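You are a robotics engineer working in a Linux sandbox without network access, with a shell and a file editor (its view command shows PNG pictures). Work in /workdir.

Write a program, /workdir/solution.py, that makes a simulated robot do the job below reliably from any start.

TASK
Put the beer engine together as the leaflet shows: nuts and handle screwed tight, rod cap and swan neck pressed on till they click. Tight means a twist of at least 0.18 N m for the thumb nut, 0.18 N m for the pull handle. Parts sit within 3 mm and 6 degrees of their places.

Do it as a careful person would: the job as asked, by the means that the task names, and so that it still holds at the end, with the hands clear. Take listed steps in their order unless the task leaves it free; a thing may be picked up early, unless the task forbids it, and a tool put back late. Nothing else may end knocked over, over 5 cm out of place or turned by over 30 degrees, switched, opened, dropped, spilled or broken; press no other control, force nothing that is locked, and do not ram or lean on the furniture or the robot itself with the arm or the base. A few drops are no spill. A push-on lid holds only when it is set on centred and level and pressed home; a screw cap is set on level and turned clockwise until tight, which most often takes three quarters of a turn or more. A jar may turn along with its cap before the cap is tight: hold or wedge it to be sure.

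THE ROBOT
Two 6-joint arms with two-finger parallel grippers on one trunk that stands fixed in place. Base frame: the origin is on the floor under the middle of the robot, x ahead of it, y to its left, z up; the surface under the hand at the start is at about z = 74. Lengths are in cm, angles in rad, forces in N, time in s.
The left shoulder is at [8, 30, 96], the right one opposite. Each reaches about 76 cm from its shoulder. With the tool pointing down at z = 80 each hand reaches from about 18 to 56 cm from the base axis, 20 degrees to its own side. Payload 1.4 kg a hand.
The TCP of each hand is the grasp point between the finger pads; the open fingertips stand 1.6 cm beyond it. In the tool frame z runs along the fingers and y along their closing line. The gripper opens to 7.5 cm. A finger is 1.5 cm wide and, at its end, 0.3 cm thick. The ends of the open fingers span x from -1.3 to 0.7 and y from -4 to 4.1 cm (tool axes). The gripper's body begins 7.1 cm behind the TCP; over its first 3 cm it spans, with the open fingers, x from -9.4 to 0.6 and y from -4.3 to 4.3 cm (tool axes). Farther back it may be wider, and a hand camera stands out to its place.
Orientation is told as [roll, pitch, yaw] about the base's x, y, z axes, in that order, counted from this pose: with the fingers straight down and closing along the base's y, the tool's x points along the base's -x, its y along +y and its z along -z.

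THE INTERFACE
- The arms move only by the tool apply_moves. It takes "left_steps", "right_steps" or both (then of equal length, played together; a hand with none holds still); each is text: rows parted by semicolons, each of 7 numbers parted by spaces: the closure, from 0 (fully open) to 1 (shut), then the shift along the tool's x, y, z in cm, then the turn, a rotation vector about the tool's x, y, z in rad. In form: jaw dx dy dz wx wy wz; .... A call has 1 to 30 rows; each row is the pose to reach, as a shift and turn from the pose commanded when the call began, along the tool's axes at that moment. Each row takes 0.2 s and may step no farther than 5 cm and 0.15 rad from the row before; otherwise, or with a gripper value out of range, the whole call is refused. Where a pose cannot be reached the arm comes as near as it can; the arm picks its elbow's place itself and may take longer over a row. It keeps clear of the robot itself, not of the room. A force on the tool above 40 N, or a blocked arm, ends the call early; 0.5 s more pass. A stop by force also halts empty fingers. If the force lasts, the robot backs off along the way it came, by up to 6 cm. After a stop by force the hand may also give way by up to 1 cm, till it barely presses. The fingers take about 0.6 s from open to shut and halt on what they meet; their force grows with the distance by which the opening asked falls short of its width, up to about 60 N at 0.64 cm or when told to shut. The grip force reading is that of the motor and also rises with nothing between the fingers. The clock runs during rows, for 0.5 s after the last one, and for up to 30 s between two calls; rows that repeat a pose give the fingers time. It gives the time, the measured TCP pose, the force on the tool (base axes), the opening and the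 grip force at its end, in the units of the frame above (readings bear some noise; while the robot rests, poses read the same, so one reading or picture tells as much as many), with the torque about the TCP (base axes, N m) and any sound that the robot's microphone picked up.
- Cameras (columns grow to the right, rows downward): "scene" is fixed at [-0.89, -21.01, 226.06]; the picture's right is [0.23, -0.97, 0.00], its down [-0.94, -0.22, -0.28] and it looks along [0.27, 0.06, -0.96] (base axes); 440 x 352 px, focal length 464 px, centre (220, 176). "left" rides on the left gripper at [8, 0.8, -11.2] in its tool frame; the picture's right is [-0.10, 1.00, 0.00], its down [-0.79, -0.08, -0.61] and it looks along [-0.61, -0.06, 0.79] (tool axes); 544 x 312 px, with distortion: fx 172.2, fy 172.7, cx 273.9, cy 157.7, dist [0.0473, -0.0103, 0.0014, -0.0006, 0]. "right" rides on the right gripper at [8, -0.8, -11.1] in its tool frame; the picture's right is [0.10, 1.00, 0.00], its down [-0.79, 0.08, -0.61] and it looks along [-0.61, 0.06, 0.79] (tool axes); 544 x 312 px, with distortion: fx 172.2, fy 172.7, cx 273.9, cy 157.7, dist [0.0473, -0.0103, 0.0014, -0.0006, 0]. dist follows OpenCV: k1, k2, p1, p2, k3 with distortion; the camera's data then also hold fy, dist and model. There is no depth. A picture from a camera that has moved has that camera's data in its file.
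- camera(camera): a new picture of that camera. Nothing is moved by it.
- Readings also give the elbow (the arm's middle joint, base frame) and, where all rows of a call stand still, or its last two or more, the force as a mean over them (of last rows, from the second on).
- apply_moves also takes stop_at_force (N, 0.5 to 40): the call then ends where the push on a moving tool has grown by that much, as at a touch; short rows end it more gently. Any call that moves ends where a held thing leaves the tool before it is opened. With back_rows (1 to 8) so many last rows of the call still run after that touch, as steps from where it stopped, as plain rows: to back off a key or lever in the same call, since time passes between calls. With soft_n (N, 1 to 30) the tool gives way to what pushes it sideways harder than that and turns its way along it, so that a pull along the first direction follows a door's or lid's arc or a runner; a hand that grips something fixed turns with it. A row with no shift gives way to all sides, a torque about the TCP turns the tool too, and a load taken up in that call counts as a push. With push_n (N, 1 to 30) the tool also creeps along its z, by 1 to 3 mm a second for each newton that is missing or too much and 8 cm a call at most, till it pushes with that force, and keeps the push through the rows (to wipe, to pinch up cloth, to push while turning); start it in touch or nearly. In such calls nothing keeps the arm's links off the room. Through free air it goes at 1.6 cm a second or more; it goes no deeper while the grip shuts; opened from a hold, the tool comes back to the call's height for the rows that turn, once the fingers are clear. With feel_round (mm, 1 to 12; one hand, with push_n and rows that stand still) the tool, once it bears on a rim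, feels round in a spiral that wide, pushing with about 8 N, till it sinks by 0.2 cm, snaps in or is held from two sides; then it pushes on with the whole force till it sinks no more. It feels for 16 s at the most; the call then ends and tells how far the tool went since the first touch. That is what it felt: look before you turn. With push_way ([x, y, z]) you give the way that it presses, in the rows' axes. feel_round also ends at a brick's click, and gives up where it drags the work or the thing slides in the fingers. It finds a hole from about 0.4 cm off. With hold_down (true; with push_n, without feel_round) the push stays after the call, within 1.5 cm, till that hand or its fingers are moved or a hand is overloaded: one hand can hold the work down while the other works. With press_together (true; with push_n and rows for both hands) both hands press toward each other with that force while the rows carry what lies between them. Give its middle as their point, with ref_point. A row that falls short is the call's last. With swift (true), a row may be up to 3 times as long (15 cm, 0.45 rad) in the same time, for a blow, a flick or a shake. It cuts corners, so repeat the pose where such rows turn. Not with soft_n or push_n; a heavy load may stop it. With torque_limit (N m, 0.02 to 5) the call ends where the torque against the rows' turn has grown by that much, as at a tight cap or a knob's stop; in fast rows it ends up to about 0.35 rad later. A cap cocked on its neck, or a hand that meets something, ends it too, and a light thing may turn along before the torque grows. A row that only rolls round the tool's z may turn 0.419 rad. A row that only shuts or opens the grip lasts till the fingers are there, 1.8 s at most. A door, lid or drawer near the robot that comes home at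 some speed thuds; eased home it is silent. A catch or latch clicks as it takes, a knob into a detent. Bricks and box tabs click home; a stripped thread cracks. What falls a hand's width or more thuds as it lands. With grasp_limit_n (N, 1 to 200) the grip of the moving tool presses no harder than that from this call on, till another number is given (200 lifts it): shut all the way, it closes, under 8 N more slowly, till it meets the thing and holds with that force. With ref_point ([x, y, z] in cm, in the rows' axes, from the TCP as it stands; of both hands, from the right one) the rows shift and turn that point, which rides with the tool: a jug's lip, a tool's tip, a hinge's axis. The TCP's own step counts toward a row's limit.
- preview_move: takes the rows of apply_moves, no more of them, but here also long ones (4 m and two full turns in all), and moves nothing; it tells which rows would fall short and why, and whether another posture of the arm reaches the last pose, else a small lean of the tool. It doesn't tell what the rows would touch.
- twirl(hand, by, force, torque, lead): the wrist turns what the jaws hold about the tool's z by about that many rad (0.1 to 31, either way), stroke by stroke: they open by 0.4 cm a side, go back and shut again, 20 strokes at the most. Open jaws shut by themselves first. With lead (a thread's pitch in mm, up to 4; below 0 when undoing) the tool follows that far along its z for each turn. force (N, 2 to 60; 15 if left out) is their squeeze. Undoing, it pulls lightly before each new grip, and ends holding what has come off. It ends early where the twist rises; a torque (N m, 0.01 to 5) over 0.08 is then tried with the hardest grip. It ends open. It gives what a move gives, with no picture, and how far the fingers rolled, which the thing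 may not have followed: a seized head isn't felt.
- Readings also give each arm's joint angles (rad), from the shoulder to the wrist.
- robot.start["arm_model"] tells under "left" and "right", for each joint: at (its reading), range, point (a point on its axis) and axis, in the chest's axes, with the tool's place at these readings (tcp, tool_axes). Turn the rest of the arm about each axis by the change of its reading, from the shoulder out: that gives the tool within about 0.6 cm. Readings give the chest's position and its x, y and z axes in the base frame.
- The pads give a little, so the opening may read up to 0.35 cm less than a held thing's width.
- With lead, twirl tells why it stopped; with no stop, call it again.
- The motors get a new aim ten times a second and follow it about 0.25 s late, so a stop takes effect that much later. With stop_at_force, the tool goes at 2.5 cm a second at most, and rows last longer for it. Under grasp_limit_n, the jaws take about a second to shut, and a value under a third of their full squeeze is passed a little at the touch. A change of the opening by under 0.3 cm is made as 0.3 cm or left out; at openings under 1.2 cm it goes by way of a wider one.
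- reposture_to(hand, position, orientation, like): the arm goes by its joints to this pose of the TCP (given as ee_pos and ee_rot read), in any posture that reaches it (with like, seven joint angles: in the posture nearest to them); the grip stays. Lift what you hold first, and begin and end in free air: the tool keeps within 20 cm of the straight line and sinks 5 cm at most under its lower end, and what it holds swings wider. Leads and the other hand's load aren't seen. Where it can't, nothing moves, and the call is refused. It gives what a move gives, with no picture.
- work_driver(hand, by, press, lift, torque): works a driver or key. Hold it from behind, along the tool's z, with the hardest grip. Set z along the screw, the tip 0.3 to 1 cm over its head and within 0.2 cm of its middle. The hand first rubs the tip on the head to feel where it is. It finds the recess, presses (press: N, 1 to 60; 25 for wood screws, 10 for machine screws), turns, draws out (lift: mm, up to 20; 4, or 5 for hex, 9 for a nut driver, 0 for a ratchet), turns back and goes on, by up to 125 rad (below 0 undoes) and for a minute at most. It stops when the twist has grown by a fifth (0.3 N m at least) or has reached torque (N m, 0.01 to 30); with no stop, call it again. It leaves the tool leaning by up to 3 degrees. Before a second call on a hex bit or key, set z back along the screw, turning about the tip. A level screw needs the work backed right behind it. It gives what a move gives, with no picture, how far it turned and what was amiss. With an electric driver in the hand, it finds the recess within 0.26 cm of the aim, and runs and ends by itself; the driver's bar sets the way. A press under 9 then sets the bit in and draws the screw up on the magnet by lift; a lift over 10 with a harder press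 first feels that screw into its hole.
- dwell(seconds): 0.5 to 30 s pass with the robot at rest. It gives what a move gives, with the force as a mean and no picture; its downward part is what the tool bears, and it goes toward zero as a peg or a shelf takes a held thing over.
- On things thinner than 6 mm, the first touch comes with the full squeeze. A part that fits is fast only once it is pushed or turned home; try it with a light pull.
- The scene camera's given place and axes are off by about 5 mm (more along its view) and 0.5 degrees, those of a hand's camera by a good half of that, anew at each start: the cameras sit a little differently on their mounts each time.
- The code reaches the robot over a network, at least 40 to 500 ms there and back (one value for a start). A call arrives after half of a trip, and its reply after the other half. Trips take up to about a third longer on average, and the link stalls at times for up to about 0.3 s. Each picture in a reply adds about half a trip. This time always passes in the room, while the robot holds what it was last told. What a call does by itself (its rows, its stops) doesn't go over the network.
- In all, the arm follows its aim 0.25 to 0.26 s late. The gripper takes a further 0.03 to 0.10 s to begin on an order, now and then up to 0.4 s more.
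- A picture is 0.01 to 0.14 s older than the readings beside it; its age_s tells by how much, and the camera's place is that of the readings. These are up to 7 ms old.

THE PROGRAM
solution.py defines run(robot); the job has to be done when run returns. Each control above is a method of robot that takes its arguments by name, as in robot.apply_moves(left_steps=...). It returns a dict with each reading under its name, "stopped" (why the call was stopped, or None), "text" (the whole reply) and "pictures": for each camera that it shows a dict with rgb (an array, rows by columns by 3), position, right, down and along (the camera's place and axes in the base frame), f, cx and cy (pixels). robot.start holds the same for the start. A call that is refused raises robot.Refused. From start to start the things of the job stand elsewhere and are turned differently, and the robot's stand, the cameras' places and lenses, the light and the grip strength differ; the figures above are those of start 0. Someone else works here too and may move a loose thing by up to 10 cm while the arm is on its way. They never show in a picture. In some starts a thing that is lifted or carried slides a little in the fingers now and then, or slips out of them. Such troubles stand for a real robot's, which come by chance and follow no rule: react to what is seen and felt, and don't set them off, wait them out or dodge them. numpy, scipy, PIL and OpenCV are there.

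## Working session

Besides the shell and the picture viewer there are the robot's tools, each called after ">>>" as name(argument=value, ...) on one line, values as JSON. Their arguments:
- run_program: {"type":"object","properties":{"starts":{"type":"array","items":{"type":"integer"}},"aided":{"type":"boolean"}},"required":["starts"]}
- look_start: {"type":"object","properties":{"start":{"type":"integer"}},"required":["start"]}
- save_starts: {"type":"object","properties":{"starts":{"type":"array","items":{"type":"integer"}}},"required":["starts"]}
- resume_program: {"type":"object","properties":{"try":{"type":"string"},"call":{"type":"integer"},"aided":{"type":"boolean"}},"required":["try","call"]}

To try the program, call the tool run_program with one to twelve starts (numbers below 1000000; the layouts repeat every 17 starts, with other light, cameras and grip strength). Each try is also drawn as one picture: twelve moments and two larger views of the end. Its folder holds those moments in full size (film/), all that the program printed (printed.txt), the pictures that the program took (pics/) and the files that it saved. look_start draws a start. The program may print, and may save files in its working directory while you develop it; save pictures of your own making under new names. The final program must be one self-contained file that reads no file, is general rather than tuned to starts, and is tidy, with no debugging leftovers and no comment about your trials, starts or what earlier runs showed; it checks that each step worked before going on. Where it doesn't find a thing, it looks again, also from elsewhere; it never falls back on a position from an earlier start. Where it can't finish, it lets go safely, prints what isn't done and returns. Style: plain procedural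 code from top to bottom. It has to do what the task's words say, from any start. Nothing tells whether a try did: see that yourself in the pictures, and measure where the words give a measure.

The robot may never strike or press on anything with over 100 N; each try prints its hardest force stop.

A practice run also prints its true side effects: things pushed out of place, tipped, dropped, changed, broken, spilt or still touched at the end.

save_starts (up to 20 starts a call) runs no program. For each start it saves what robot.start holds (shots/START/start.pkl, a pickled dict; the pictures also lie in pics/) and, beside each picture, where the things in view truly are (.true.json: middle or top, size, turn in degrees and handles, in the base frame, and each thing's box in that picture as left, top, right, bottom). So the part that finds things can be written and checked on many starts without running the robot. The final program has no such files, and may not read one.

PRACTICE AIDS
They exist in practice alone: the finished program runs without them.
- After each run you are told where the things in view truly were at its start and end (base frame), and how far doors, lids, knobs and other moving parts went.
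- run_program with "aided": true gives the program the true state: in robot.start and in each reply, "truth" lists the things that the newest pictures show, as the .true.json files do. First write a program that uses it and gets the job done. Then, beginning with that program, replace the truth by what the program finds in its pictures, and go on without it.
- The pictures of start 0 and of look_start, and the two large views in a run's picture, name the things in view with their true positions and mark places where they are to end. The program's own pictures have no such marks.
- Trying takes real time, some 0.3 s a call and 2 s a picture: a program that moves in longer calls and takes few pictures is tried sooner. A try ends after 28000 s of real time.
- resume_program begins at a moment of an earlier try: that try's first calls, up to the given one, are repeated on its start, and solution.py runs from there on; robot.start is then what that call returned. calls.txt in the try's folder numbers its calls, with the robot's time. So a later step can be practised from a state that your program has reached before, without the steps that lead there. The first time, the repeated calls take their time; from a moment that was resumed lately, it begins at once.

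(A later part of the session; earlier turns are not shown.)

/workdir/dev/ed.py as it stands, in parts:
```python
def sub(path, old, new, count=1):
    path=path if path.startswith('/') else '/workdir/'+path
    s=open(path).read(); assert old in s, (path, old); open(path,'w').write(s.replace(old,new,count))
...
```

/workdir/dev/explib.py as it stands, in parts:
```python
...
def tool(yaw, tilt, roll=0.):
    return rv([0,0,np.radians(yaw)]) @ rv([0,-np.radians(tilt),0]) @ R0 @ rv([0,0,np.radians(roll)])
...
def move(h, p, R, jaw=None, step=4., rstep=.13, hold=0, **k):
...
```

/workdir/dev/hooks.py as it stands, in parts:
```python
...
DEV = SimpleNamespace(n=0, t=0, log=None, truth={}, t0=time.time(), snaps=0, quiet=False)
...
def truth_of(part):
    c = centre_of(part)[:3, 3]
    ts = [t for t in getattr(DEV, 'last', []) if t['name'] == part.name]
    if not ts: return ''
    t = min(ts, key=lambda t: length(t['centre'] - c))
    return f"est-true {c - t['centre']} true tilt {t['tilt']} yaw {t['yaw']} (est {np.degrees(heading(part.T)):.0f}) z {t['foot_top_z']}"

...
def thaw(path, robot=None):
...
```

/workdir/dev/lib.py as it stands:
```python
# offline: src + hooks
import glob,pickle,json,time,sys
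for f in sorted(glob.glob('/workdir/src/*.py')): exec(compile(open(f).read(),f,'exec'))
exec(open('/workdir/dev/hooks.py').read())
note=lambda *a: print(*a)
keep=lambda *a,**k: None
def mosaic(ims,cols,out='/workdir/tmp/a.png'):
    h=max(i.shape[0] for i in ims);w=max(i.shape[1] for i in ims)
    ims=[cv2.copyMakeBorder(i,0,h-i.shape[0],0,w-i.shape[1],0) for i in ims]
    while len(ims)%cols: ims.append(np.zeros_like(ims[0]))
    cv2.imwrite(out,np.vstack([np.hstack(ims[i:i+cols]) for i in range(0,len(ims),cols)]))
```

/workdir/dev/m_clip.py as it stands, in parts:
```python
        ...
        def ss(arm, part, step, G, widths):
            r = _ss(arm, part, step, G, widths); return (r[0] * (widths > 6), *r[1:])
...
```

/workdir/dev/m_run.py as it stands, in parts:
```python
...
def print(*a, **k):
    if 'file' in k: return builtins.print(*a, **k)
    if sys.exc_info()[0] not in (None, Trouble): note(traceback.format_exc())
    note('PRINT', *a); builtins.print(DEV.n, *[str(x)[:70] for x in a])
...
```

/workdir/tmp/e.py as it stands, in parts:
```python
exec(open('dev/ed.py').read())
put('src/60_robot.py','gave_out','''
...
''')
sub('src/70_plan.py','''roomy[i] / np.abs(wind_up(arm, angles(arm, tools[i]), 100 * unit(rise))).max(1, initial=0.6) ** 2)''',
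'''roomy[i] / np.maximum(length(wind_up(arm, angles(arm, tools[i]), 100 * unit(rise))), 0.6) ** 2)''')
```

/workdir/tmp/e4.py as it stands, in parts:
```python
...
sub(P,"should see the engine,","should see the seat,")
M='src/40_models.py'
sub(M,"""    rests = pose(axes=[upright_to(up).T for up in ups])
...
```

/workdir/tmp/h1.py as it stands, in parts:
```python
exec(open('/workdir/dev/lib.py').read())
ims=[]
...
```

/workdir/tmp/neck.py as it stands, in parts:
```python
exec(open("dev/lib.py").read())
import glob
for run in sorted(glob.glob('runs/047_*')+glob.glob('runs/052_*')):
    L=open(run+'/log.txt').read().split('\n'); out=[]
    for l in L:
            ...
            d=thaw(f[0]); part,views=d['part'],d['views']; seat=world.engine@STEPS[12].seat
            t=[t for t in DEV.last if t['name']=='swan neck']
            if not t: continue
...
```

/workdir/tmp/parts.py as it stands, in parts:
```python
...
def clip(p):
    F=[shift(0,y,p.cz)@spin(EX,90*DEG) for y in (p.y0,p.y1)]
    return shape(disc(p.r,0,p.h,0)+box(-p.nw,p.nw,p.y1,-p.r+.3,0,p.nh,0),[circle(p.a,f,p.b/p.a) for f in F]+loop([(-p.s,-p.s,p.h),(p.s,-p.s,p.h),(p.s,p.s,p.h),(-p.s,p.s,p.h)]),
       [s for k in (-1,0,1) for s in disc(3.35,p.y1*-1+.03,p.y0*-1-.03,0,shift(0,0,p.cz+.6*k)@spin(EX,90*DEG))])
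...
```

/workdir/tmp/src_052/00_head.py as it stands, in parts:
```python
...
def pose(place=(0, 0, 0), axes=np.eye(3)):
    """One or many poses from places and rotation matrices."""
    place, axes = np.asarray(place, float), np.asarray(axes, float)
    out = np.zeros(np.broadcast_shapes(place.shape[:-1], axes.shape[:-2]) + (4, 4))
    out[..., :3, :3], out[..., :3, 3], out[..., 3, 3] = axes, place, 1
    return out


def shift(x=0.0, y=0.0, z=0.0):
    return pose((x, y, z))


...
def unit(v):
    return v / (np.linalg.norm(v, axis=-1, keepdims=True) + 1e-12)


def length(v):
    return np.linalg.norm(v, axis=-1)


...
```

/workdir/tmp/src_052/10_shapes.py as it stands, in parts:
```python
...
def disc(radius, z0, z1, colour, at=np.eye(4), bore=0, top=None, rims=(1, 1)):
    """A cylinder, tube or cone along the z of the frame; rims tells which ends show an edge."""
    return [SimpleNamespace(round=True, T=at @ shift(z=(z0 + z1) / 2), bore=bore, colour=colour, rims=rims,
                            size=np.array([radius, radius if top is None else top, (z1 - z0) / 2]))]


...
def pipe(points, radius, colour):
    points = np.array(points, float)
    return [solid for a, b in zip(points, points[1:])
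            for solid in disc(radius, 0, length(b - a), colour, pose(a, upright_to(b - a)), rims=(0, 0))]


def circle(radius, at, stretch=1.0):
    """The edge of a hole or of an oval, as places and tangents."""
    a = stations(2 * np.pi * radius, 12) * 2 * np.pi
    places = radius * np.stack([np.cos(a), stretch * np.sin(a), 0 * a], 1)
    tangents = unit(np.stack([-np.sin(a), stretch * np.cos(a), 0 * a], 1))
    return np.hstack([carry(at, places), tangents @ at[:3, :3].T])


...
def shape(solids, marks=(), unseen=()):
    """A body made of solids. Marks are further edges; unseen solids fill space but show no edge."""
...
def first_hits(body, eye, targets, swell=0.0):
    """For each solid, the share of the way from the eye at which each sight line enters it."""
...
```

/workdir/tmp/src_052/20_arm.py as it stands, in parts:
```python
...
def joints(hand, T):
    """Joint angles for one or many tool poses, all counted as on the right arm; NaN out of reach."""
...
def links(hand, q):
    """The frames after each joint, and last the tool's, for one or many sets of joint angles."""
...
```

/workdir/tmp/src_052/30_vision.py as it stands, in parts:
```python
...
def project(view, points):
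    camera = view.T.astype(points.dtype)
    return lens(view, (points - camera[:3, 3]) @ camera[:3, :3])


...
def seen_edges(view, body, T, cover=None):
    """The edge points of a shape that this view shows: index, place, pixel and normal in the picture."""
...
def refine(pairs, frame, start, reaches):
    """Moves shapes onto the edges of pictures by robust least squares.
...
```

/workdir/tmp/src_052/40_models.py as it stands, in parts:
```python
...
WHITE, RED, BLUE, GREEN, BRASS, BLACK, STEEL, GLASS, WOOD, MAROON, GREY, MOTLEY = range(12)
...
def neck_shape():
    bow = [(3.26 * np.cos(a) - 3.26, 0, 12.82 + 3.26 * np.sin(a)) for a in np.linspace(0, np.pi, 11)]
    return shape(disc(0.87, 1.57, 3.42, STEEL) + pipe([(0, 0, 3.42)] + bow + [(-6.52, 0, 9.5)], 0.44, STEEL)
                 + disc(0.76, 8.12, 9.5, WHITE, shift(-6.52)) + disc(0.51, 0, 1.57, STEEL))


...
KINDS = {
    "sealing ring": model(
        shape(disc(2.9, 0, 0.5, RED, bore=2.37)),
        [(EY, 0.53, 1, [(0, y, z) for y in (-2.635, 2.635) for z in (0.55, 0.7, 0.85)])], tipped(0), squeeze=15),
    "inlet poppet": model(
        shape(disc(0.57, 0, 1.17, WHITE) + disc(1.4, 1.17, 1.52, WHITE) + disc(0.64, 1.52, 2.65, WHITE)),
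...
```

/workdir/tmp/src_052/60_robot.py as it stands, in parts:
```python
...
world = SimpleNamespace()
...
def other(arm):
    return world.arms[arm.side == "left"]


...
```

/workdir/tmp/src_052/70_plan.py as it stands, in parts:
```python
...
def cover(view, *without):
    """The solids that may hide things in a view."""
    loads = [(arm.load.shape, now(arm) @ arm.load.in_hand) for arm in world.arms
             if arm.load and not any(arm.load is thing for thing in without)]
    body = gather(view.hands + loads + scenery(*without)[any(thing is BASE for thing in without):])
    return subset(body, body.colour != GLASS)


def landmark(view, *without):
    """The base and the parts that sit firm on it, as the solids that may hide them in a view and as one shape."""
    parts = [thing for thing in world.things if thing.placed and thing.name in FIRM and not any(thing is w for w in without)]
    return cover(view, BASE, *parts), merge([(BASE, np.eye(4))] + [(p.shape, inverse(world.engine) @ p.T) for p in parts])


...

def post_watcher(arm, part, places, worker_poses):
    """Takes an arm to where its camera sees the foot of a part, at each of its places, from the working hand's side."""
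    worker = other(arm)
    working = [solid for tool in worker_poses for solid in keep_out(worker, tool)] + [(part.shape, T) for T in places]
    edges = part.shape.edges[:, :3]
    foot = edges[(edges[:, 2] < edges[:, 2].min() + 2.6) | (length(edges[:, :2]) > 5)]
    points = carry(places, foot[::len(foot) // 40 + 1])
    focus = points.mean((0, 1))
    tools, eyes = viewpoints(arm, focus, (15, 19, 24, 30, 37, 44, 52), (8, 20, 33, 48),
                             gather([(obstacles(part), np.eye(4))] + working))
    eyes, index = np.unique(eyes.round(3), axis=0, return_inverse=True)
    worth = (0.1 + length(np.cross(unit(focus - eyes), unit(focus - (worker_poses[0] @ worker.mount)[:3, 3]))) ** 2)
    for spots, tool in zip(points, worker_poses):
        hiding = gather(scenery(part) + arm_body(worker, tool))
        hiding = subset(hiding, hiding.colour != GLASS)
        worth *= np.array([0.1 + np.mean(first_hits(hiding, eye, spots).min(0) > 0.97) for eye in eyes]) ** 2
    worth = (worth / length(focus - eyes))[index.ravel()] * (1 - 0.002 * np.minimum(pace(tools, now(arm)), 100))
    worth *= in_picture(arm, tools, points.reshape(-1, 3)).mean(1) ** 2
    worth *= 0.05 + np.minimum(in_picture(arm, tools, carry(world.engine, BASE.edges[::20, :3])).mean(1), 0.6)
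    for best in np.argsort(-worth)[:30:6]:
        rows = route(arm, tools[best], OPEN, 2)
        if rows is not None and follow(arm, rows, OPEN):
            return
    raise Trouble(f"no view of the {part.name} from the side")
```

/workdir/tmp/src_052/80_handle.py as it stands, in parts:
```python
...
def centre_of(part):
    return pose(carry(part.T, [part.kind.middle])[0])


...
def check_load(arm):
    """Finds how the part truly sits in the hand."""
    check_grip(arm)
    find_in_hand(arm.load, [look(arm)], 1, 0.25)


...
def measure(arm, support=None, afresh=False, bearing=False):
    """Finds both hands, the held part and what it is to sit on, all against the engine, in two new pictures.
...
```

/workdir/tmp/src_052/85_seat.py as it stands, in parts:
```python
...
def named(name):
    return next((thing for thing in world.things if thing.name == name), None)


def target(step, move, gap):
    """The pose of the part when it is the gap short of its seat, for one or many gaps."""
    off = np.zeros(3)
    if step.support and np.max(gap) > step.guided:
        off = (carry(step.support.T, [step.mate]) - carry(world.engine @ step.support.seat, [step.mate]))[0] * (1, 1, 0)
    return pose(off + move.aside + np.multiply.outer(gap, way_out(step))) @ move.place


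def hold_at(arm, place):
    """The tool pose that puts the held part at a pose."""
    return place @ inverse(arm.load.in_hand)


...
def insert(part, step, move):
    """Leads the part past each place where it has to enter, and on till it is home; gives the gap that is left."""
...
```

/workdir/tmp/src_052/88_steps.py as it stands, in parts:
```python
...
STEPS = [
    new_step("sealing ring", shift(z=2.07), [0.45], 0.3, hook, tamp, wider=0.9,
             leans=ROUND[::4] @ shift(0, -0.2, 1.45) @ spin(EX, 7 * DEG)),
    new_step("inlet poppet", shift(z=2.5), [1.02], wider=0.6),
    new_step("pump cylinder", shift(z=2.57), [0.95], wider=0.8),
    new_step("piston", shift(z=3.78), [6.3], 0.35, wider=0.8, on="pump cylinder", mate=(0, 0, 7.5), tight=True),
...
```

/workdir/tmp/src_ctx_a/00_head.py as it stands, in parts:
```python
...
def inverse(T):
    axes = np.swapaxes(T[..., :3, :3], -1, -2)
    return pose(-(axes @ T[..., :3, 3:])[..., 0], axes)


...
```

```bash
cd /workdir && cat > tmp/neck2.py <<'E'
exec(open("dev/lib.py").read())
import glob
for run in sorted(glob.glob('runs/052_*')):
    g=[l for l in open(run+'/log.txt') if 'CHECK rod cap' in l or 'CHECK gland' in l or 'CHECK cylinder head' in l]
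    gauge=np.mean([np.array(re.search(r'est-true \[(.*?)\]',l)[1].split(),float) for l in g if 'est-true' in l],0)
    fs=sorted(glob.glob(f'{run}/ck/*_v_measure_swan*')); out=[]
    for f in [fs[0],fs[2],fs[min(len(fs)-2,12)]]:
        d=thaw(f); part,views=d['part'],d['views']; arm=views[0].arm; E=world.engine[:3,:3].T
        t=[t for t in DEV.last if t['name']=='swan neck'][0]
        kin=arm.base@links(arm.side,joints(arm.side,views[0].read)+arm.offsets-arm.bent)[-1]
        foot=(views[0].tool@part.in_hand-views[0].tool@inverse(part.move.G))[:3,3]
        out.append(f"{DEV.n} loc{E@(views[0].tool-kin)[:3,3]} foot{(E@foot)[:2]} err{(E@(centre_of(part)[:3,3]-t['centre']-gauge))[:2]} tt{t['tilt']}")
    print(run[-2:],re.sub(r' +',' ',' | '.join(out)).replace('0.','.'),flush=True)
E
OMP_NUM_THREADS=1 python3 tmp/neck2.py
```

```text
18 840 loc[ .19 -.11 -.06] foot[ .06 -.13] err[-.25 -.01] tt1 | 846 loc[ .18 -.16 -.05] foot[ .04 -.08] err[-.27 .04] tt1 | 859 loc[ .13 -.25 -.22] foot[-.01 .03] err[-.25 .09] tt1
22 898 loc[ .16 .05 -.06] foot[-. .28] err[-.19 -. ] tt1 | 904 loc[ .44 .01 -.04] foot[-.06 .35] err[-.28 .13] tt3 | 947 loc[ .14 -.01 -.15] foot[-.12 .45] err[-.37 .26] tt3
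23 831 loc[ .16 -.25 .05] foot[ .12 -.02] err[-.31 -.01] tt1 | 837 loc[ .04 -.2 .06] foot[ .14 -.12] err[-.22 -.03] tt1 | 846 loc[-.14 -.18 -.17] foot[-.01 .09] err[-.4 .06] tt0
25 1077 loc[ .2 -.11 -.04] foot[.01 .1 ] err[-.41 .3 ] tt1 | 1083 loc[ .29 -.09 -.03] foot[. .14] err[-.43 .4 ] tt2 | 1126 loc[ .24 -.06 -.03] foot[-.04 .19] err[-.47 .39] tt1
30 890 loc[ .18 -.29 .02] foot[ .23 -.16] err[-.2 -.07] tt1 | 897 loc[ .1 -.12 -.06] foot[ .21 -.18] err[-.31 .08] tt0 | 904 loc[ .02 -.23 -.15] foot[ .15 -.1 ] err[-.28 .1 ] tt1
34 954 loc[-.05 -.06 -.18] foot[ .08 -.17] err[-.15 -.05] tt1 | 960 loc[-.1 -.26 -.09] foot[-.02 -. ] err[-.14 -.09] tt0 | 972 loc[-.04 -.27 -.27] foot[-.03 -.11] err[-.13 -.11] tt0
36 1329 loc[ .17 -.17 -.08] foot[ .1 -.16] err[-.25 -.04] tt2 | 1335 loc[ .19 -.16 -.08] foot[ .09 -.22] err[-.25 -.06] tt1 | 1346 loc[-.03 -.18 -.1 ] foot[ . -.02] err[-.21 -.02] tt1
37 876 loc[ .1 . -.08] foot[-.06 .15] err[-.39 .23] tt1 | 882 loc[ .21 -.06 -.02] foot[.02 .03] err[-.33 .24] tt2 | 906 loc[ .18 -.03 -.13] foot[-. .16] err[-.31 .49] tt0
41 875 loc[ .38 -.16 -. ] foot[ .27 -.17] err[-.33 .24] tt1 | 881 loc[ .12 -.01 -.04] foot[ .27 -.18] err[-.37 .25] tt1 | 902 loc[ .09 -.04 -.27] foot[ .48 -.58] err[-.26 .12] tt2
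44 916 loc[ .09 -.1 -.05] foot[ .21 -.17] err[-.56 .46] tt1 | 922 loc[ .3 -.12 -.08] foot[ .22 -.22] err[-.5 .47] tt1 | 949 loc[-.02 .05 -.16] foot[ .31 -.38] err[-.42 .56] tt0
45 852 loc[ .11 -.17 -.1 ] foot[-.32 .39] err[ .15 -.49] tt9 | 858 loc[-.1 -.2 -.11] foot[-.3 .37] err[ .2 -.45] tt8 | 872 loc[-.17 -.13 -.32] foot[-.23 .16] err[-.01 .17] tt2
48 1089 loc[ .2 -.05 -.01] foot[-.4 .84] err[ .11 -.35] tt11 | 1095 loc[-.01 .07 -.04] foot[-.4 .77] err[ .1 -.34] tt10 | 1142 loc[-.02 .02 -.1 ] foot[-.14 .33] err[ .01 -.14] tt4
```

```bash
cd /workdir && cat > tmp/neck3.py <<'E'
exec(open("dev/lib.py").read())
import glob
for run in sorted(glob.glob('runs/052_*'))[:5]:
    d=thaw(glob.glob(f'{run}/ck/*before_13*')[0])
    for n in ('swan neck','cylinder head'):
        t=DEV.truth[n][0]; print(run[-2:],{k:v for k,v in t.items() if k in('centre','size','yaw','tilt','foot_top_z')})
for n,k in KINDS.items():
    t=DEV.truth.get(n); print(n,k.span,t and t[0]['size'])
E
OMP_NUM_THREADS=1 python3 tmp/neck3.py; sed -n '/^def refine/,/^def fit/p' src/30_vision.py; sed -n '/^def ray_play/,/^def /p' src/30_vision.py
```

```text
18 {'centre': [51.9, 25.1, 93.0], 'size': [8.0, 1.8, 16.6], 'yaw': -89.0, 'tilt': 0, 'foot_top_z': [84.8, 101.3]}
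18 {'centre': [52.0, 18.9, 85.0], 'size': [8.6, 11.0, 2.6], 'yaw': -90.0, 'tilt': 0, 'foot_top_z': [83.7, 86.3]}
22 {'centre': [62.0, 5.2, 93.0], 'size': [8.0, 1.8, 16.6], 'yaw': -89.0, 'tilt': 0, 'foot_top_z': [84.8, 101.3]}
22 {'centre': [62.1, -1.1, 85.0], 'size': [8.6, 11.0, 2.6], 'yaw': -90.0, 'tilt': 0, 'foot_top_z': [83.7, 86.3]}
23 {'centre': [57.0, 15.2, 93.0], 'size': [8.0, 1.8, 16.6], 'yaw': -89.0, 'tilt': 0, 'foot_top_z': [84.8, 101.3]}
23 {'centre': [57.0, 8.9, 85.0], 'size': [8.6, 11.0, 2.6], 'yaw': -90.0, 'tilt': 0, 'foot_top_z': [83.7, 86.3]}
25 {'centre': [62.0, 15.2, 93.0], 'size': [8.0, 1.8, 16.6], 'yaw': -90.0, 'tilt': 0, 'foot_top_z': [84.8, 101.3]}
25 {'centre': [62.0, 8.9, 85.0], 'size': [8.6, 11.0, 2.6], 'yaw': -90.0, 'tilt': 0, 'foot_top_z': [83.7, 86.3]}
30 {'centre': [57.0, 15.2, 93.0], 'size': [8.0, 1.8, 16.6], 'yaw': -89.0, 'tilt': 0, 'foot_top_z': [84.8, 101.3]}
30 {'centre': [57.0, 9.0, 85.0], 'size': [8.6, 11.0, 2.6], 'yaw': -90.0, 'tilt': 0, 'foot_top_z': [83.7, 86.3]}
sealing ring [5.8  5.78 0.5 ] [5.8, 5.8, 0.5]
inlet poppet [2.8  2.8  2.65] [2.8, 2.8, 2.7]
pump cylinder [5.44 5.44 7.5 ] [5.4, 5.4, 7.5]
piston [ 4.5  4.5 12. ] [4.5, 4.5, 12.0]
cylinder head [ 8.55 11.    2.58] [8.6, 11.0, 2.6]
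thumb nut [2.6  2.6  1.58] [2.6, 2.6, 1.6]
gland bush [2.4  2.4  2.19] [2.4, 2.4, 2.2]
rocker arm [11.9   2.4   5.13] [11.9, 2.4, 5.2]
rod cap [1.84 1.82 1.71] [1.9, 1.9, 1.8]
pivot pin [1.66 1.65 6.16] [1.8, 1.6, 6.2]
drip catcher [10.    5.6   1.95] [10.0, 5.6, 2.0]
swan neck [ 8.15  1.72 16.5 ] [8.0, 1.8, 16.6]
pump clip [6.91 4.71 8.39] [7.0, 4.7, 8.4]
pull handle [ 3.62  3.3  18.85] [3.7, 3.7, 19.0]
def refine(pairs, frame, start, reaches):
    """Moves shapes onto the edges of pictures by robust least squares.

    Each pair is a view, the solids that may hide things in it, a shape, its pose and its play. The
    unknowns x have a standard normal prior, and move the shape against that view by play @ x in the frame.
    """
    x = np.array(start, float)
    for reach in reaches:
        rows = [np.zeros((0, len(x) + 3))]
        for number, (view, cover, body, T, play) in enumerate(pairs):
            _, points, pixels, normals = seen_edges(view, body, moved(T, frame, play @ x), cover)
            if len(points):
                slope = pixel_slopes(view, points, pixels, frame @ pose((play @ x)[:3]))
                rows.append(np.column_stack([np.einsum("ni,nij->nj", normals, slope) @ play,
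                                             *find_edges(view, pixels, normals, reach), [number] * len(points)]))
        rows = np.vstack(rows)
        A, (offsets, clear, owner), step = rows[:, :-3], rows[:, -3:].T, 0 * x
        for scale in (0.7 * reach, 0.45 * reach, 0.3 * reach):
            weights = 0.6 * clear / (1 + ((offsets - A @ step) / scale) ** 2) ** 2 / max(1, reach / 2) ** 2
            known = A.T @ (A * weights[:, None]) + np.eye(len(x))
            step = np.linalg.solve(known, A.T @ (weights * offsets) - x)
        x += step
    support = np.bincount(owner.astype(int), clear * np.exp(-((offsets - A @ step) / 0.9) ** 2), len(pairs))
    counts = np.bincount(owner.astype(int), minlength=len(pairs))
    return SimpleNamespace(x=x, doubt=np.linalg.inv(known), counts=counts, scores=support / (counts + 8),
                           count=counts.sum(), score=support.sum() / (counts.sum() + 8))


def ray_play(view, body, T, frame):
    """A shift along the sight line that stands for the doubt about how large a shape looks."""
    way = carry(T, [body.edges[:, :3].mean(0)])[0] - view.T[:3, 3]
    return np.r_[0.07 * way @ frame[:3, :3] / np.ptp(body.edges[:, :3], axis=0).max(), 0, 0, 0]


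def fit(sights, body, T, frame, play, tries=3, loose=False):
def ray_play(view, body, T, frame):
    """A shift along the sight line that stands for the doubt about how large a shape looks."""
    way = carry(T, [body.edges[:, :3].mean(0)])[0] - view.T[:3, 3]
    return np.r_[0.07 * way @ frame[:3, :3] / np.ptp(body.edges[:, :3], axis=0).max(), 0, 0, 0]


def fit(sights, body, T, frame, play, tries=3, loose=False):
```

```bash
cd /workdir && cat > tmp/neck4.py <<'E'
exec(open("dev/lib.py").read())
import glob
P=dict(R=3.26,zc=12.82,rt=.44,rn=.76,n0=8.12,n1=9.5,rc=.87,c0=1.57,c1=3.42,rs=.51,dx=0.)
def mk(R,zc,rt,rn,n0,n1,rc,c0,c1,rs,dx):
    bow = [(R * np.cos(a) - R, 0, zc + R * np.sin(a)) for a in np.linspace(0, np.pi, 11)]
    return shape(disc(rc, c0, c1, STEEL) + pipe([(0, 0, c1)] + bow + [(-2*R+dx, 0, n1)], rt, STEEL)+ disc(rn, n0, n1, WHITE, shift(-2*R+dx)) + disc(rs, 0, c0, STEEL))
data=[]
for f in sorted(glob.glob('runs/0[45][27]_*/ck/*_v_check_swan*')):
    d=thaw(f); part=d['part']; data.append(([(v,cover(v,part)) for v in d['views']],part.T))
for run in sorted(glob.glob('runs/052_*')):
    for f in sorted(glob.glob(run+'/ck/*_v_sight_swan*'))[:2]:
        d=thaw(f); part=d['part']; data.append(([(v,cover(v,part)) for v in d['views']],part.T))
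def score(P):
    b=mk(**P); return np.mean([refine([(v,c,b,T,np.diag([.1,.1,.1,.01,.01,.02])) for v,c in s],T,np.zeros(6),(2,1.4)).score for s,T in data])
print(len(data),score(P))
for sweep in range(2):
  for k in P:
    ds=np.array([-.12,-.06,0,.06,.12])*(.5 if k in('rt','R') else 1); ss=np.array([score({**P,k:P[k]+d}) for d in ds]); c=np.polyfit(ds,ss,2)
    P[k]+=float(np.clip(-c[1]/2/c[0],ds[0],ds[-1]) if c[0]<0 else ds[ss.argmax()]); print(k,round(P[k],3),(ss*1000).round(),flush=True)
E
OMP_NUM_THREADS=1 timeout 570 python3 tmp/neck4.py
```

```text
45 0.4247929355521906
R 3.264 [417. 423. 425. 423. 419.]
zc 12.832 [418. 423. 425. 424. 420.]
rt 0.403 [431. 442. 424. 390. 346.]
rn 0.702 [442. 443. 442. 438. 431.]
n0 8.24 [440. 440. 443. 444. 444.]
n1 9.62 [443. 443. 444. 445. 445.]
rc 0.824 [440. 449. 445. 433. 422.]
c0 1.471 [453. 452. 450. 447. 442.]
c1 3.414 [450. 452. 453. 451. 449.]
rs 0.468 [452. 452. 452. 452. 452.]
dx 0.036 [445. 449. 452. 452. 450.]
R 3.273 [442. 451. 453. 452. 448.]
zc 12.803 [451. 454. 453. 451. 445.]
rt 0.406 [394. 437. 454. 439. 406.]
rn 0.698 [448. 452. 454. 452. 447.]
n0 8.36 [450. 451. 453. 454. 456.]
n1 9.74 [456. 456. 456. 457. 458.]
rc 0.817 [443. 452. 458. 452. 439.]
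c0 1.397 [458. 458. 458. 456. 454.]
c1 3.416 [455. 457. 458. 457. 455.]
rs 0.348 [458. 458. 458. 458. 458.]
dx 0.044 [453. 456. 458. 457. 454.]
```

```bash
cd /workdir && python3 - <<'E'
exec(open('dev/ed.py').read())
sub('src/40_models.py','''disc(0.87, 1.57, 3.42, STEEL) + pipe([(0, 0, 3.42)] + bow + [(-6.52, 0, 9.5)], 0.44, STEEL)
                 + disc(0.76, 8.12, 9.5, WHITE, shift(-6.52))''','''disc(0.84, 1.55, 3.42, STEEL) + pipe([(0, 0, 3.42)] + bow + [(-6.5, 0, 9.6)], 0.41, STEEL)
                 + disc(0.7, 8.25, 9.6, WHITE, shift(-6.5))''')
E
cat > tmp/v1.py <<'E'
import sys; sys.path.insert(0,'dev')
from lib import *
ims=[]
for pat in sys.argv[1:]:
    d=thaw(sorted(glob.glob('runs/'+pat))[0]); part,v=d['part'],d['views'][0]
    im=np.ascontiguousarray(cv2.resize((255*(v.picture['rgb'][:,:,::-1]/255)**.6).astype('u1'),None,fx=3.5,fy=3.5,interpolation=cv2.INTER_CUBIC))
    hid,body=landmark(v)
    for (b,T,c),col in (((body,world.engine,hid),(0,255,255)),((part.shape,part.T,cover(v,part)),(0,255,0))):
        _,pts,_,_=seen_edges(v,b,T,c)
        for u in project(v,pts)*3.5+1.25: cv2.circle(im,(int(u[0]),int(u[1])),1,col,-1)
    ims.append(im[::-1,::-1][520:,550:].copy())
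mosaic(ims,1)
E
OMP_NUM_THREADS=1 python3 tmp/v1.py '052_start44/ck/0922_v_measure*' '052_start25/ck/1083_v_measure*'
```

```text
(no output)
```

View /workdir/tmp/a.png

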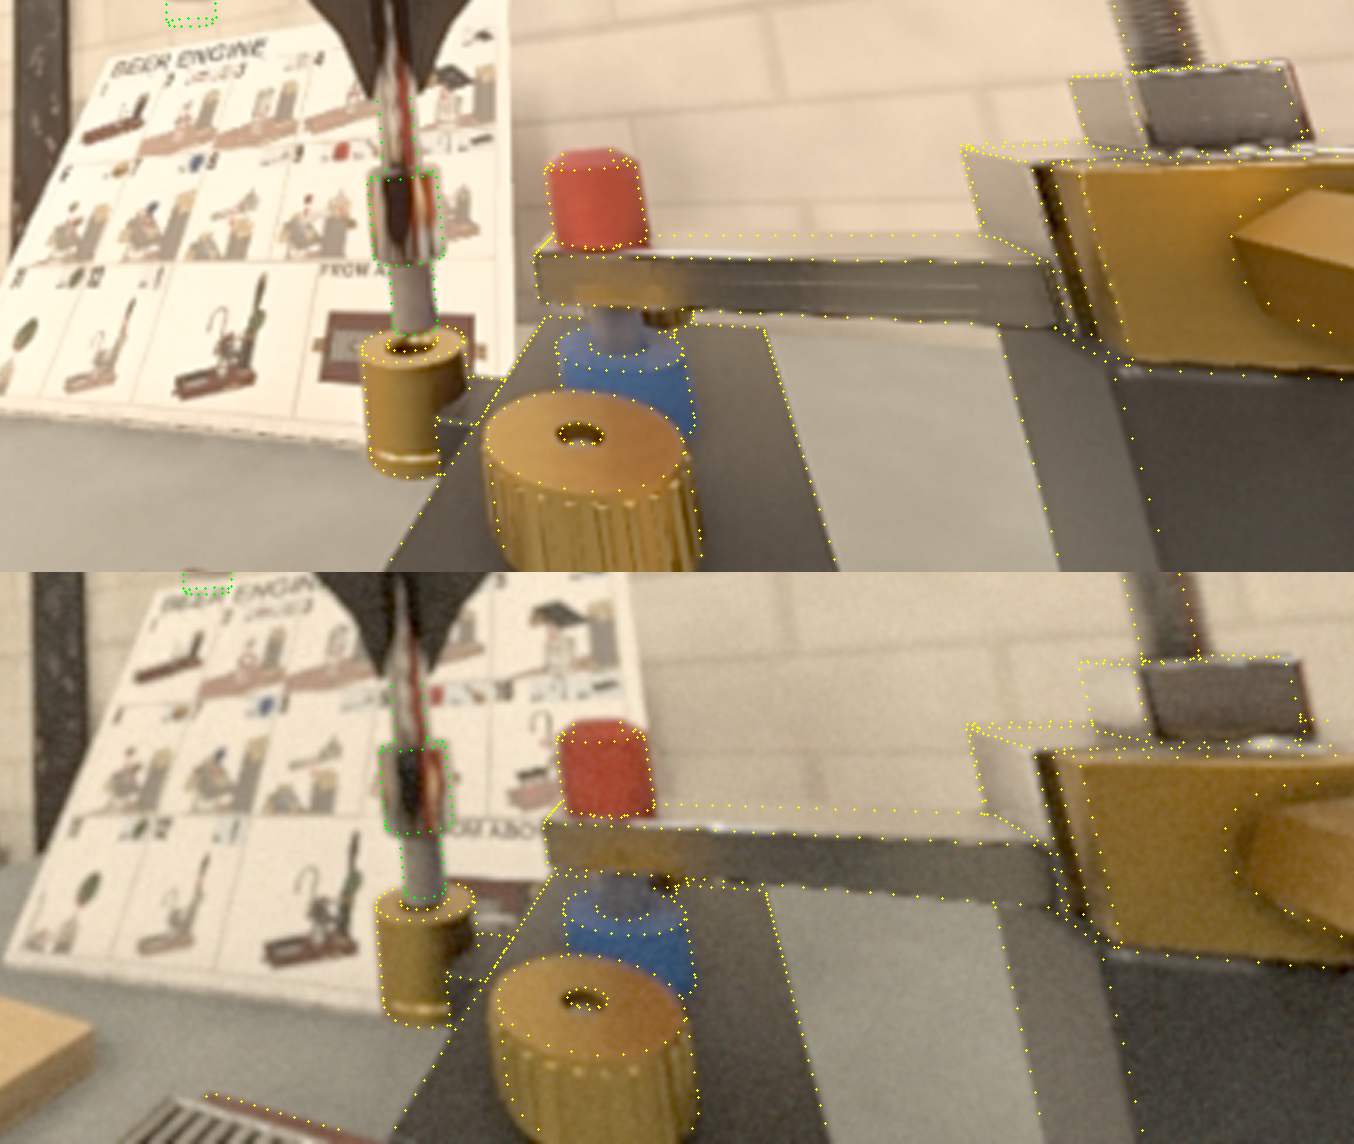

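```bash
cd /workdir && cat > dev/remeasure.py <<'E'
# remeasure.py runglob part [n] : replays the first n measurements of a part with the present src
exec(open("/workdir/dev/lib.py").read())
note=snap=lambda *a,**k: None
name=sys.argv[2]; N=int(sys.argv[3]) if len(sys.argv)>3 else 5
if len(sys.argv)>4: exec(sys.argv[4])
for run in sorted(glob.glob('runs/'+sys.argv[1])):
    L=open(run+'/log.txt').read().split('\n')
    g=[l for l in L if 'CHECK rod cap' in l or 'CHECK gland' in l or 'CHECK cylinder head' in l or 'CHECK inlet' in l]
    gauge=np.mean([np.array(re.search(r'est-true \[(.*?)\]',l)[1].split(),float) for l in g if 'est-true' in l],0)
    fs=sorted(glob.glob(f'{run}/ck/*_v_measure_{name}*'))[:N]; out=[]; keepst=None
    for i,f in enumerate(fs):
        d=thaw(f); part,views,sup=d['part'],d['views'],d['support']; arm=views[0].arm; E=world.engine[:3,:3].T
        t=[t for t in DEV.last if t['name']==part.name]
        if not t: continue
        t=min(t,key=lambda t: length(t['centre']-centre_of(part)[:3,3]))
        err=lambda: E@(centre_of(part)[:3,3]-t['centre']-gauge)
        tilt=lambda: np.degrees(np.arccos(min(part.T[2,2],1)))
        old=err(); oldt=tilt()
        if keepst is None:
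            part.in_hand=inverse(part.move.G)
            for a in world.arms: a.stand=a.base
        else:
            part.in_hand,part.score,st=keepst
            for a,s in zip(world.arms,st): a.stand=s
        pics={v.arm.side:v.picture for v in views}
        call=lambda n,camera: {'pictures':pics}
        if keepst is None: check_load(arm); check_load(arm)
        r=measure(arm,sup,afresh=keepst is None,bearing=arm.bearing>0)
        keepst=part.in_hand,part.score,[a.stand for a in world.arms]
        if i in (0,len(fs)-1): out.append(f"{DEV.n} old{old[:2]} t{oldt:.0f} new{err()[:2]} t{tilt():.0f} tt{t['tilt']} sc{r.scores.round(2)}")
    print(run[-2:],re.sub(r' +',' ',' | '.join(out)).replace('0.','.'),flush=True)
E
OMP_NUM_THREADS=1 python3 dev/remeasure.py '052_*' swan 3
```

```text
18 840 old[-.21 -.01] t0 new[-.25 .01] t0 tt1 sc[.42 .37 .48 .33 .21 .47] | 846 old[-.23 .04] t0 new[-.24 .02] t0 tt1 sc[.44 .4 .49 .34 .22 .45]
22 898 old[-.17 -. ] t1 new[-.21 .02] t3 tt1 sc[.35 .29 . .37 .22 .31] | 904 old[-.26 .13] t0 new[-.28 .13] t1 tt3 sc[.44 .37 .24 .35 .2 .3 ]
23 831 old[-.31 -.02] t0 new[-.31 .03] t1 tt1 sc[.35 .37 .47 .45 .17 .5 ] | 837 old[-.23 -.04] t1 new[-.17 -.12] t1 tt1 sc[.38 .38 .42 .45 .24 .47]
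25 1077 old[-.39 .28] t1 new[-.43 .27] t0 tt1 sc[.36 .37 .38 .36 .23 .27] | 1083 old[-.41 .37] t0 new[-.43 .34] t1 tt2 sc[.34 .34 .43 .36 .2 .27]
30 890 old[-.17 -.07] t0 new[-.14 -.14] t1 tt1 sc[.43 .42 .36 .41 .23 .51] | 897 old[-.28 .09] t0 new[-.25 .03] t0 tt0 sc[.46 .43 .48 .41 .26 .5 ]
34 954 old[-.13 -.07] t2 new[-.13 -.1 ] t2 tt1 sc[.42 .4 .42 .37 .31 .45] | 960 old[-.12 -.11] t0 new[-.16 -.11] t0 tt0 sc[.43 .38 .49 .37 .38 .45]
36 1329 old[-.23 -.03] t1 new[-.26 -.05] t2 tt2 sc[.39 .33 .48 .45 .26 .51] | 1335 old[-.23 -.05] t0 new[-.2 -.1] t0 tt1 sc[.4 .37 .5 .46 .27 .5 ]
37 876 old[-.38 .22] t1 new[-.36 .15] t2 tt1 sc[.4 .34 .45 .43 .23 .44] | 882 old[-.32 .24] t0 new[-.27 .2 ] t2 tt2 sc[.41 .34 .49 .43 .17 .44]
41 875 old[-.31 .24] t1 new[ .04 -.17] t5 tt1 sc[.44 .38 .4 .45 .27 .47] | 881 old[-.36 .25] t0 new[-. -.18] t5 tt1 sc[.48 .39 .47 .46 .3 .45]
44 916 old[-.57 .45] t1 new[-.56 .42] t1 tt1 sc[.4 .34 .45 .4 .25 .3 ] | 922 old[-.51 .47] t0 new[-.54 .46] t0 tt1 sc[.41 .34 .47 .4 .21 .31]
45 852 old[ .17 -.49] t2 new[-.04 -.23] t6 tt9 sc[.4 .26 .39 .35 .22 .27] | 858 old[ .22 -.45] t0 new[-.01 -.16] t6 tt8 sc[.4 .32 .42 .35 .26 .26]
48 1089 old[ .12 -.37] t2 new[-.21 -.08] t8 tt11 sc[.37 .34 .46 .41 .23 .39] | 1095 old[ .11 -.36] t1 new[-.28 -.02] t7 tt10 sc[.39 .3 .44 .41 .2 .38]
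```

```bash
cd /workdir && cat > tmp/watch.py <<'E'
exec(open("dev/lib.py").read())
note=lambda *a:None
src=open('src/70_plan.py').read(); src=src[src.index('def post_watcher'):]
src=src[:src.index('    for best in np.argsort(-worth)[:30:6]')]+'''    b=worth.argmax(); e=eyes[index.ravel()[b]]; d=focus-e; w=focus-(worker_poses[0] @ worker.mount)[:3, 3]
    vis=np.mean(first_hits(hiding, e, spots).min(0) > 0.97); D=focus-eyes; az=np.degrees(np.arctan2(D[:,1],D[:,0]))
    return f"az{np.degrees(np.arctan2(d[1],d[0])):.0f}(w{np.degrees(np.arctan2(w[1],w[0])):.0f}) el{np.degrees(np.arcsin(-d[2]/length(d))):.0f} r{length(d):.0f} vis{vis:.2f} [{az.min():.0f},{az.max():.0f}]"
'''
variants=[src, src.replace('(length(edges[:, :2]) > 5)]','(length(edges[:, :2]).max() > 5)]'), src.replace('(length(edges[:, :2]) > 5)]','(length(edges[:, :2]).max() > 5)]').replace('(0.1 + length(np.cross(unit(focus - eyes), unit(focus - (worker_poses[0] @ worker.mount)[:3, 3]))) ** 2)','(0.05+(unit(focus - eyes) @ worker_poses[0][:3, 1])**2)')]
for run in sorted(glob.glob('runs/052_*')):
    out=[]
    for v in variants:
        d=thaw(sorted(glob.glob(f'{run}/ck/*brought_{sys.argv[1]}.pkl'))[0]); part=d['part']; step=STEPS[d['k']]; step.support=named(step.on); move=part.move; arm=move.arm
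        exec(v)
        places = target(step, move, [step.entries[0], 0, step.entries[0]+1.5]); tools = hold_at(arm, places)
        out.append(post_watcher(other(arm), part, places[:2], [*tools, pose(move.back) @ tools[1]]))
    print(run[-2:],arm.side[0],' | '.join(out),flush=True)
E
OMP_NUM_THREADS=1 python3 tmp/watch.py 12
```

```text
18 l az60(w36) el8 r37 vis0.72 [48,96] | az60(w34) el8 r37 vis0.79 [48,96] | az60(w34) el8 r37 vis0.79 [48,96]
22 l az24(w34) el20 r52 vis0.72 [24,84] | az24(w32) el20 r52 vis0.85 [24,84] | az60(w32) el8 r37 vis0.52 [24,84]
23 l az48(w36) el8 r44 vis0.85 [36,96] | az60(w34) el8 r37 vis0.73 [36,96] | az60(w34) el8 r37 vis0.73 [36,96]
25 l az60(w34) el20 r44 vis0.50 [36,84] | az60(w32) el20 r44 vis0.61 [36,84] | az72(w32) el8 r37 vis0.48 [36,84]
30 l az60(w37) el8 r37 vis0.72 [36,96] | az60(w35) el8 r37 vis0.79 [36,96] | az60(w35) el8 r37 vis0.79 [36,96]
34 r az-60(w42) el20 r24 vis0.88 [-96,-12] | az-60(w40) el20 r24 vis0.88 [-96,-12] | az-60(w40) el8 r24 vis0.88 [-96,-12]
36 l az60(w35) el8 r44 vis0.68 [60,96] | az60(w33) el8 r44 vis0.73 [60,96] | az60(w33) el8 r44 vis0.73 [60,96]
37 l az60(w34) el20 r44 vis0.50 [36,84] | az60(w32) el20 r44 vis0.61 [36,84] | az60(w32) el20 r44 vis0.61 [36,84]
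41 l az60(w34) el20 r44 vis0.50 [36,96] | az60(w33) el20 r44 vis0.61 [36,96] | az72(w33) el8 r37 vis0.45 [36,96]
44 l az48(w34) el33 r52 vis0.53 [36,96] | az60(w32) el20 r44 vis0.61 [36,96] | az72(w32) el8 r37 vis0.45 [36,96]
45 r az-48(w42) el8 r24 vis0.88 [-96,-12] | az-60(w41) el8 r24 vis0.88 [-96,-12] | az-60(w41) el8 r24 vis0.88 [-96,-12]
48 l az36(w36) el8 r44 vis0.78 [36,84] | az36(w35) el8 r44 vis0.76 [36,84] | az72(w35) el8 r37 vis0.45 [36,84]
```

```bash
cd /workdir && python3 dev/lg.py 52:44 956 1012 all | grep -v "own \[" | awk '$1<963 || $1>995' | cut -c1-200; grep -a -n "force on the tool" runs/052_start48/log.txt | cut -c1-260; python3 dev/lg.py 52:48 1270 1410 | cut -c1-140
```

```text
== 052_start44
956 CHECK swan neck [-4.58 -.07 10.7] z[-.1 .3] yaw-1.1 sc [.48 .02] e-t [.51 -.45 -.06] tt 0 z [84.8, 101.3]
956 STEP 13 pump clip (349, 203)
956 PLAN pump clip right score .99 final True width .34 tilt 60 az 90 G [2.11 -3.02 6.82]
957  . r 16 at [39.71 -22.78 20.17] F [4 -2 0] w 1.91 
958  . r 15 at [44.98 -31.55 15.71] F [0 1 0] w 1.91 
959 sight .55 [125] stand [-.13 .21 .01] e-t [.06 -.24 -.1] tt 0 z [74.0, 82.4]
960  . r 6 at [44.81 -31.53 8.75] F [0 0 2] w 1.91 
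961 PRINT pump clip: the pump clip is not where it was
962  . l 14 at [-36.93 -31.7 31.95] F [0 0 0] w 1.69 
996  . r 18 at [34.23 -25.15 8.77] F [-1 0 0] w 7.45 
998  . r 17 at [31.62 -23.18 27.95] F [-1 0 -1] w 7.45 
999  . r 16 at [41.33 -21.82 10.06] F [0 0 1] w 7.45 
1000 rank 3 pump clip [26.3 -37.9 78.2] tilt 0 yaw -119 merit .45 sure True err [-.1 -.2 -.] tt 0 yaw -119.0 [.45 .45 .45 .44 .28 .21 .17]
1000 AGAIN pump clip [26.3 -37.9 78.2] tilt 0 yaw -119 merit .45 sure True err [-.1 -.2 -.] tt 0 yaw -119.0 placed False
1000 PLAN pump clip right score .52 final False width .34 tilt 0 az -0 G [.1 -3.02 8.05]
1001  . r 7 at [38.76 -33.39 18.71] F [-1 0 -1] w 2.56 
1002 sight .50 [168] stand [-.04 .01 .05] e-t [-.05 -.16 -.05] tt 0 z [74.0, 82.4]
1003  . r 3 at [38.72 -33.39 11.78] F [1 0 1] w 1.75 
1004 sight .45 [164] stand [-.04 .01 .12] e-t [-.05 -.16 -.05] tt 0 z [74.0, 82.4]
1005  . r 4 at [39. -34. 9.56] F [-2 6 28] w 1.71 
1006 sight .12 [133] stand [-.05 .01 .13] e-t [.15 .04 -.15] tt 4 z [73.8, 82.8]
1007  . r 7 at [39.82 -34.83 9.96] F [0 2 13] w 1.75 stopped in row 5 (right hand): the force on the tool passed its limit at 48 N (the readings are from a
1007 PRINT pump clip: the right arm stopped in row 5 (right hand): the force on the tool passed its limit at 48 N (the readings are from after the stop); t
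1008  . r 1 at [39.93 -34.9 10.01] F [2 0 0] w 2.56
1009  . r 4 at [39.53 -34.56 12.98] F [1 0 -1] w 2.56
1010  . r 18 at [41.18 -31.4 31.99] F [0 1 -1] w 2.56
1011  . l 5 at [-30.07 -22.87 27.28] F [0 0 0] w 7.51
1268:[1171 2265s 3080r]   . l 2  at [-4.17  0.23 18.45] F [-11   1  12] w 0.9 stopped in row 2 (left hand): the force on the tool passed its limit at 46 N (the readings are from after the stop); the commanded pose is now the measured one heard: snap stops so f
== 052_start48
1270 m [8.62 -.02 18.9] z[. .3] yaw145.2 sc [.25 .52 . .37 .5 .24] e-t [.19 -.55 -.08] tt 0 z [92.9, 111.9] 
1276 m [8.82 .22 18.84] z[-.8 .] yaw145.4 sc [.25 .53 . .36 .49 .29] e-t [.18 -.72 -.04] tt 1 z [92.7, 111.8] 
1279 m [8.48 .25 19.05] z[.3 -.1] yaw145.1 sc [.12 .55 . .36 .52 .26] e-t [.2 -.66 -.13] tt 0 z [93.1, 112.1] 
1282 m [8.33 .18 19.02] z[.3 -.1] yaw145.1 sc [.2 .54 . .36 .53 .27] e-t [.13 -.49 -.05] tt 0 z [93.0, 112.0] 
1288 m [8.66 .24 18.85] z[-.6 .] yaw145.3 sc [.24 .55 . .36 .5 .27] e-t [.2 -.69 -.03] tt 0 z [92.7, 111.8] 
1291 m [8.42 -.07 19.14] z[.7 -.2] yaw145.0 sc [.15 .56 . .36 .49 .27] e-t [.15 -.66 -.13] tt 1 z [93.2, 112.2] 
1294 m [8.63 -.08 19.17] z[.4 .] yaw145.0 sc [.19 .55 . .36 .49 .27] e-t [.19 -.52 -.1] tt 0 z [93.2, 112.2] 
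1300 m [8.64 -.02 18.9] z[-.5 -.2] yaw145.4 sc [.2 .57 . .37 .46 .26] e-t [.2 -.49 .02] tt 0 z [92.8, 111.8] 
1303 m [8.61 .28 19.02] z[.5 -.2] yaw145.2 sc [.16 .58 . .36 .53 .26] e-t [.21 -.61 -.16] tt 0 z [93.0, 112.1] 
1306 m [8.73 .12 18.93] z[. .3] yaw144.9 sc [.18 .55 . .35 .52 .25] e-t [.13 -.45 -.04] tt 0 z [92.9, 111.9] 
1310 m [8.81 .18 17.75] z[. .2] yaw144.8 sc [.25 .55 . .37 .45 .28] e-t [.07 -.44 -.02] tt 0 z [91.7, 110.7] 
1310 SEATED pull handle .63 [8.81 .18 17.75] z[. .2] yaw144.8
1316 m [8.91 .24 17.88] z[-.1 -.1] yaw145.0 sc [.2 .55 . .36 .42 .28] e-t [.18 -.52 .1] tt 0 z [91.7, 110.7] 
1320 CHECK pull handle [8.62 .13 17.7] z[.5 .1] yaw145.0 sc [.45 .58] e-t [.1 -.33 -.07] tt 0 z [91.7, 110.7]
1333 CHECK pull handle [8.51 .09 17.45] z[.7 .3] yaw145.0 sc [.4 .62] e-t [-. -.15 -.02] tt 0 z [91.4, 110.4]
1346 CHECK pull handle [8.59 -.04 17.09] z[.8 .8] yaw145.0 sc [.32 .67] e-t [.06 -.15 -.19] tt 0 z [91.2, 110.2]
1350  . r 5 {'torque_limit': .3} at [9.54 -.3 30.94] F [-6 -2 -4] w 3.6  the torque grew by the amount asked
1355 CHECK pull handle [9.06 .19 17.21] z[.1 .1] yaw145.0 sc [.41 .53] e-t [.17 -.49 -.07] tt 0 z [91.2, 110.2]
1355 PRINT pull handle: the pull handle is not on its seat
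1363 ATSEAT pull handle [8.64 .02 17.19] z[.4 .6] yaw-.0 score .60 merit .49 e-t [-.04 .03 -.16] tt 0 z [91.2, 110.2]
1363 AGAIN pull handle [62.1 -1.2 100.6] tilt 1 yaw -90 merit .00 sure True err [.1 -.1 -.1] tt 0 yaw -53.0 placed True
1366 engine seen right None
1371 CHECK pull handle [8.93 .09 17.18] z[-.6 .7] yaw-.0 sc [.19 .57] e-t [.16 -.26 -.09] tt 0 z [91.2, 110.2]
1375  . r 5 {'torque_limit': .3} at [9.59 -.41 30.99] F [-4 -2 -1] w 3.6  the torque grew by the amount asked
1380 CHECK pull handle [9.05 .27 17.14] z[-.8 1.] yaw145.0 sc [.15 .56] e-t [.39 -.34 -.14] tt 0 z [91.2, 110.2]
1380 PRINT pull handle: the pull handle is not on its seat
1388 ATSEAT pull handle [8.62 .04 17.21] z[.4 .5] yaw-.1 score .63 merit .51 e-t [-.04 .03 -.16] tt 0 z [91.2, 110.2]
1388 AGAIN pull handle [62.1 -1.2 100.6] tilt 1 yaw -90 merit .00 sure True err [.1 -.1 -.1] tt 0 yaw -53.0 placed True
1391 engine seen right None
1396 CHECK pull handle [8.96 .06 17.12] z[-.7 .8] yaw-.0 sc [.23 .61] e-t [.16 -.26 -.16] tt 0 z [91.2, 110.2]
1399  . r 5 {'torque_limit': .3} at [9.54 -.4 31.06] F [7 2 2] w 3.6  the torque grew by the amount asked
1404 CHECK pull handle [9. .12 17.12] z[-1. 1.2] yaw145.0 sc [.19 .54] e-t [.28 -.36 -.16] tt 0 z [91.2, 110.2]
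1404 PRINT done
```

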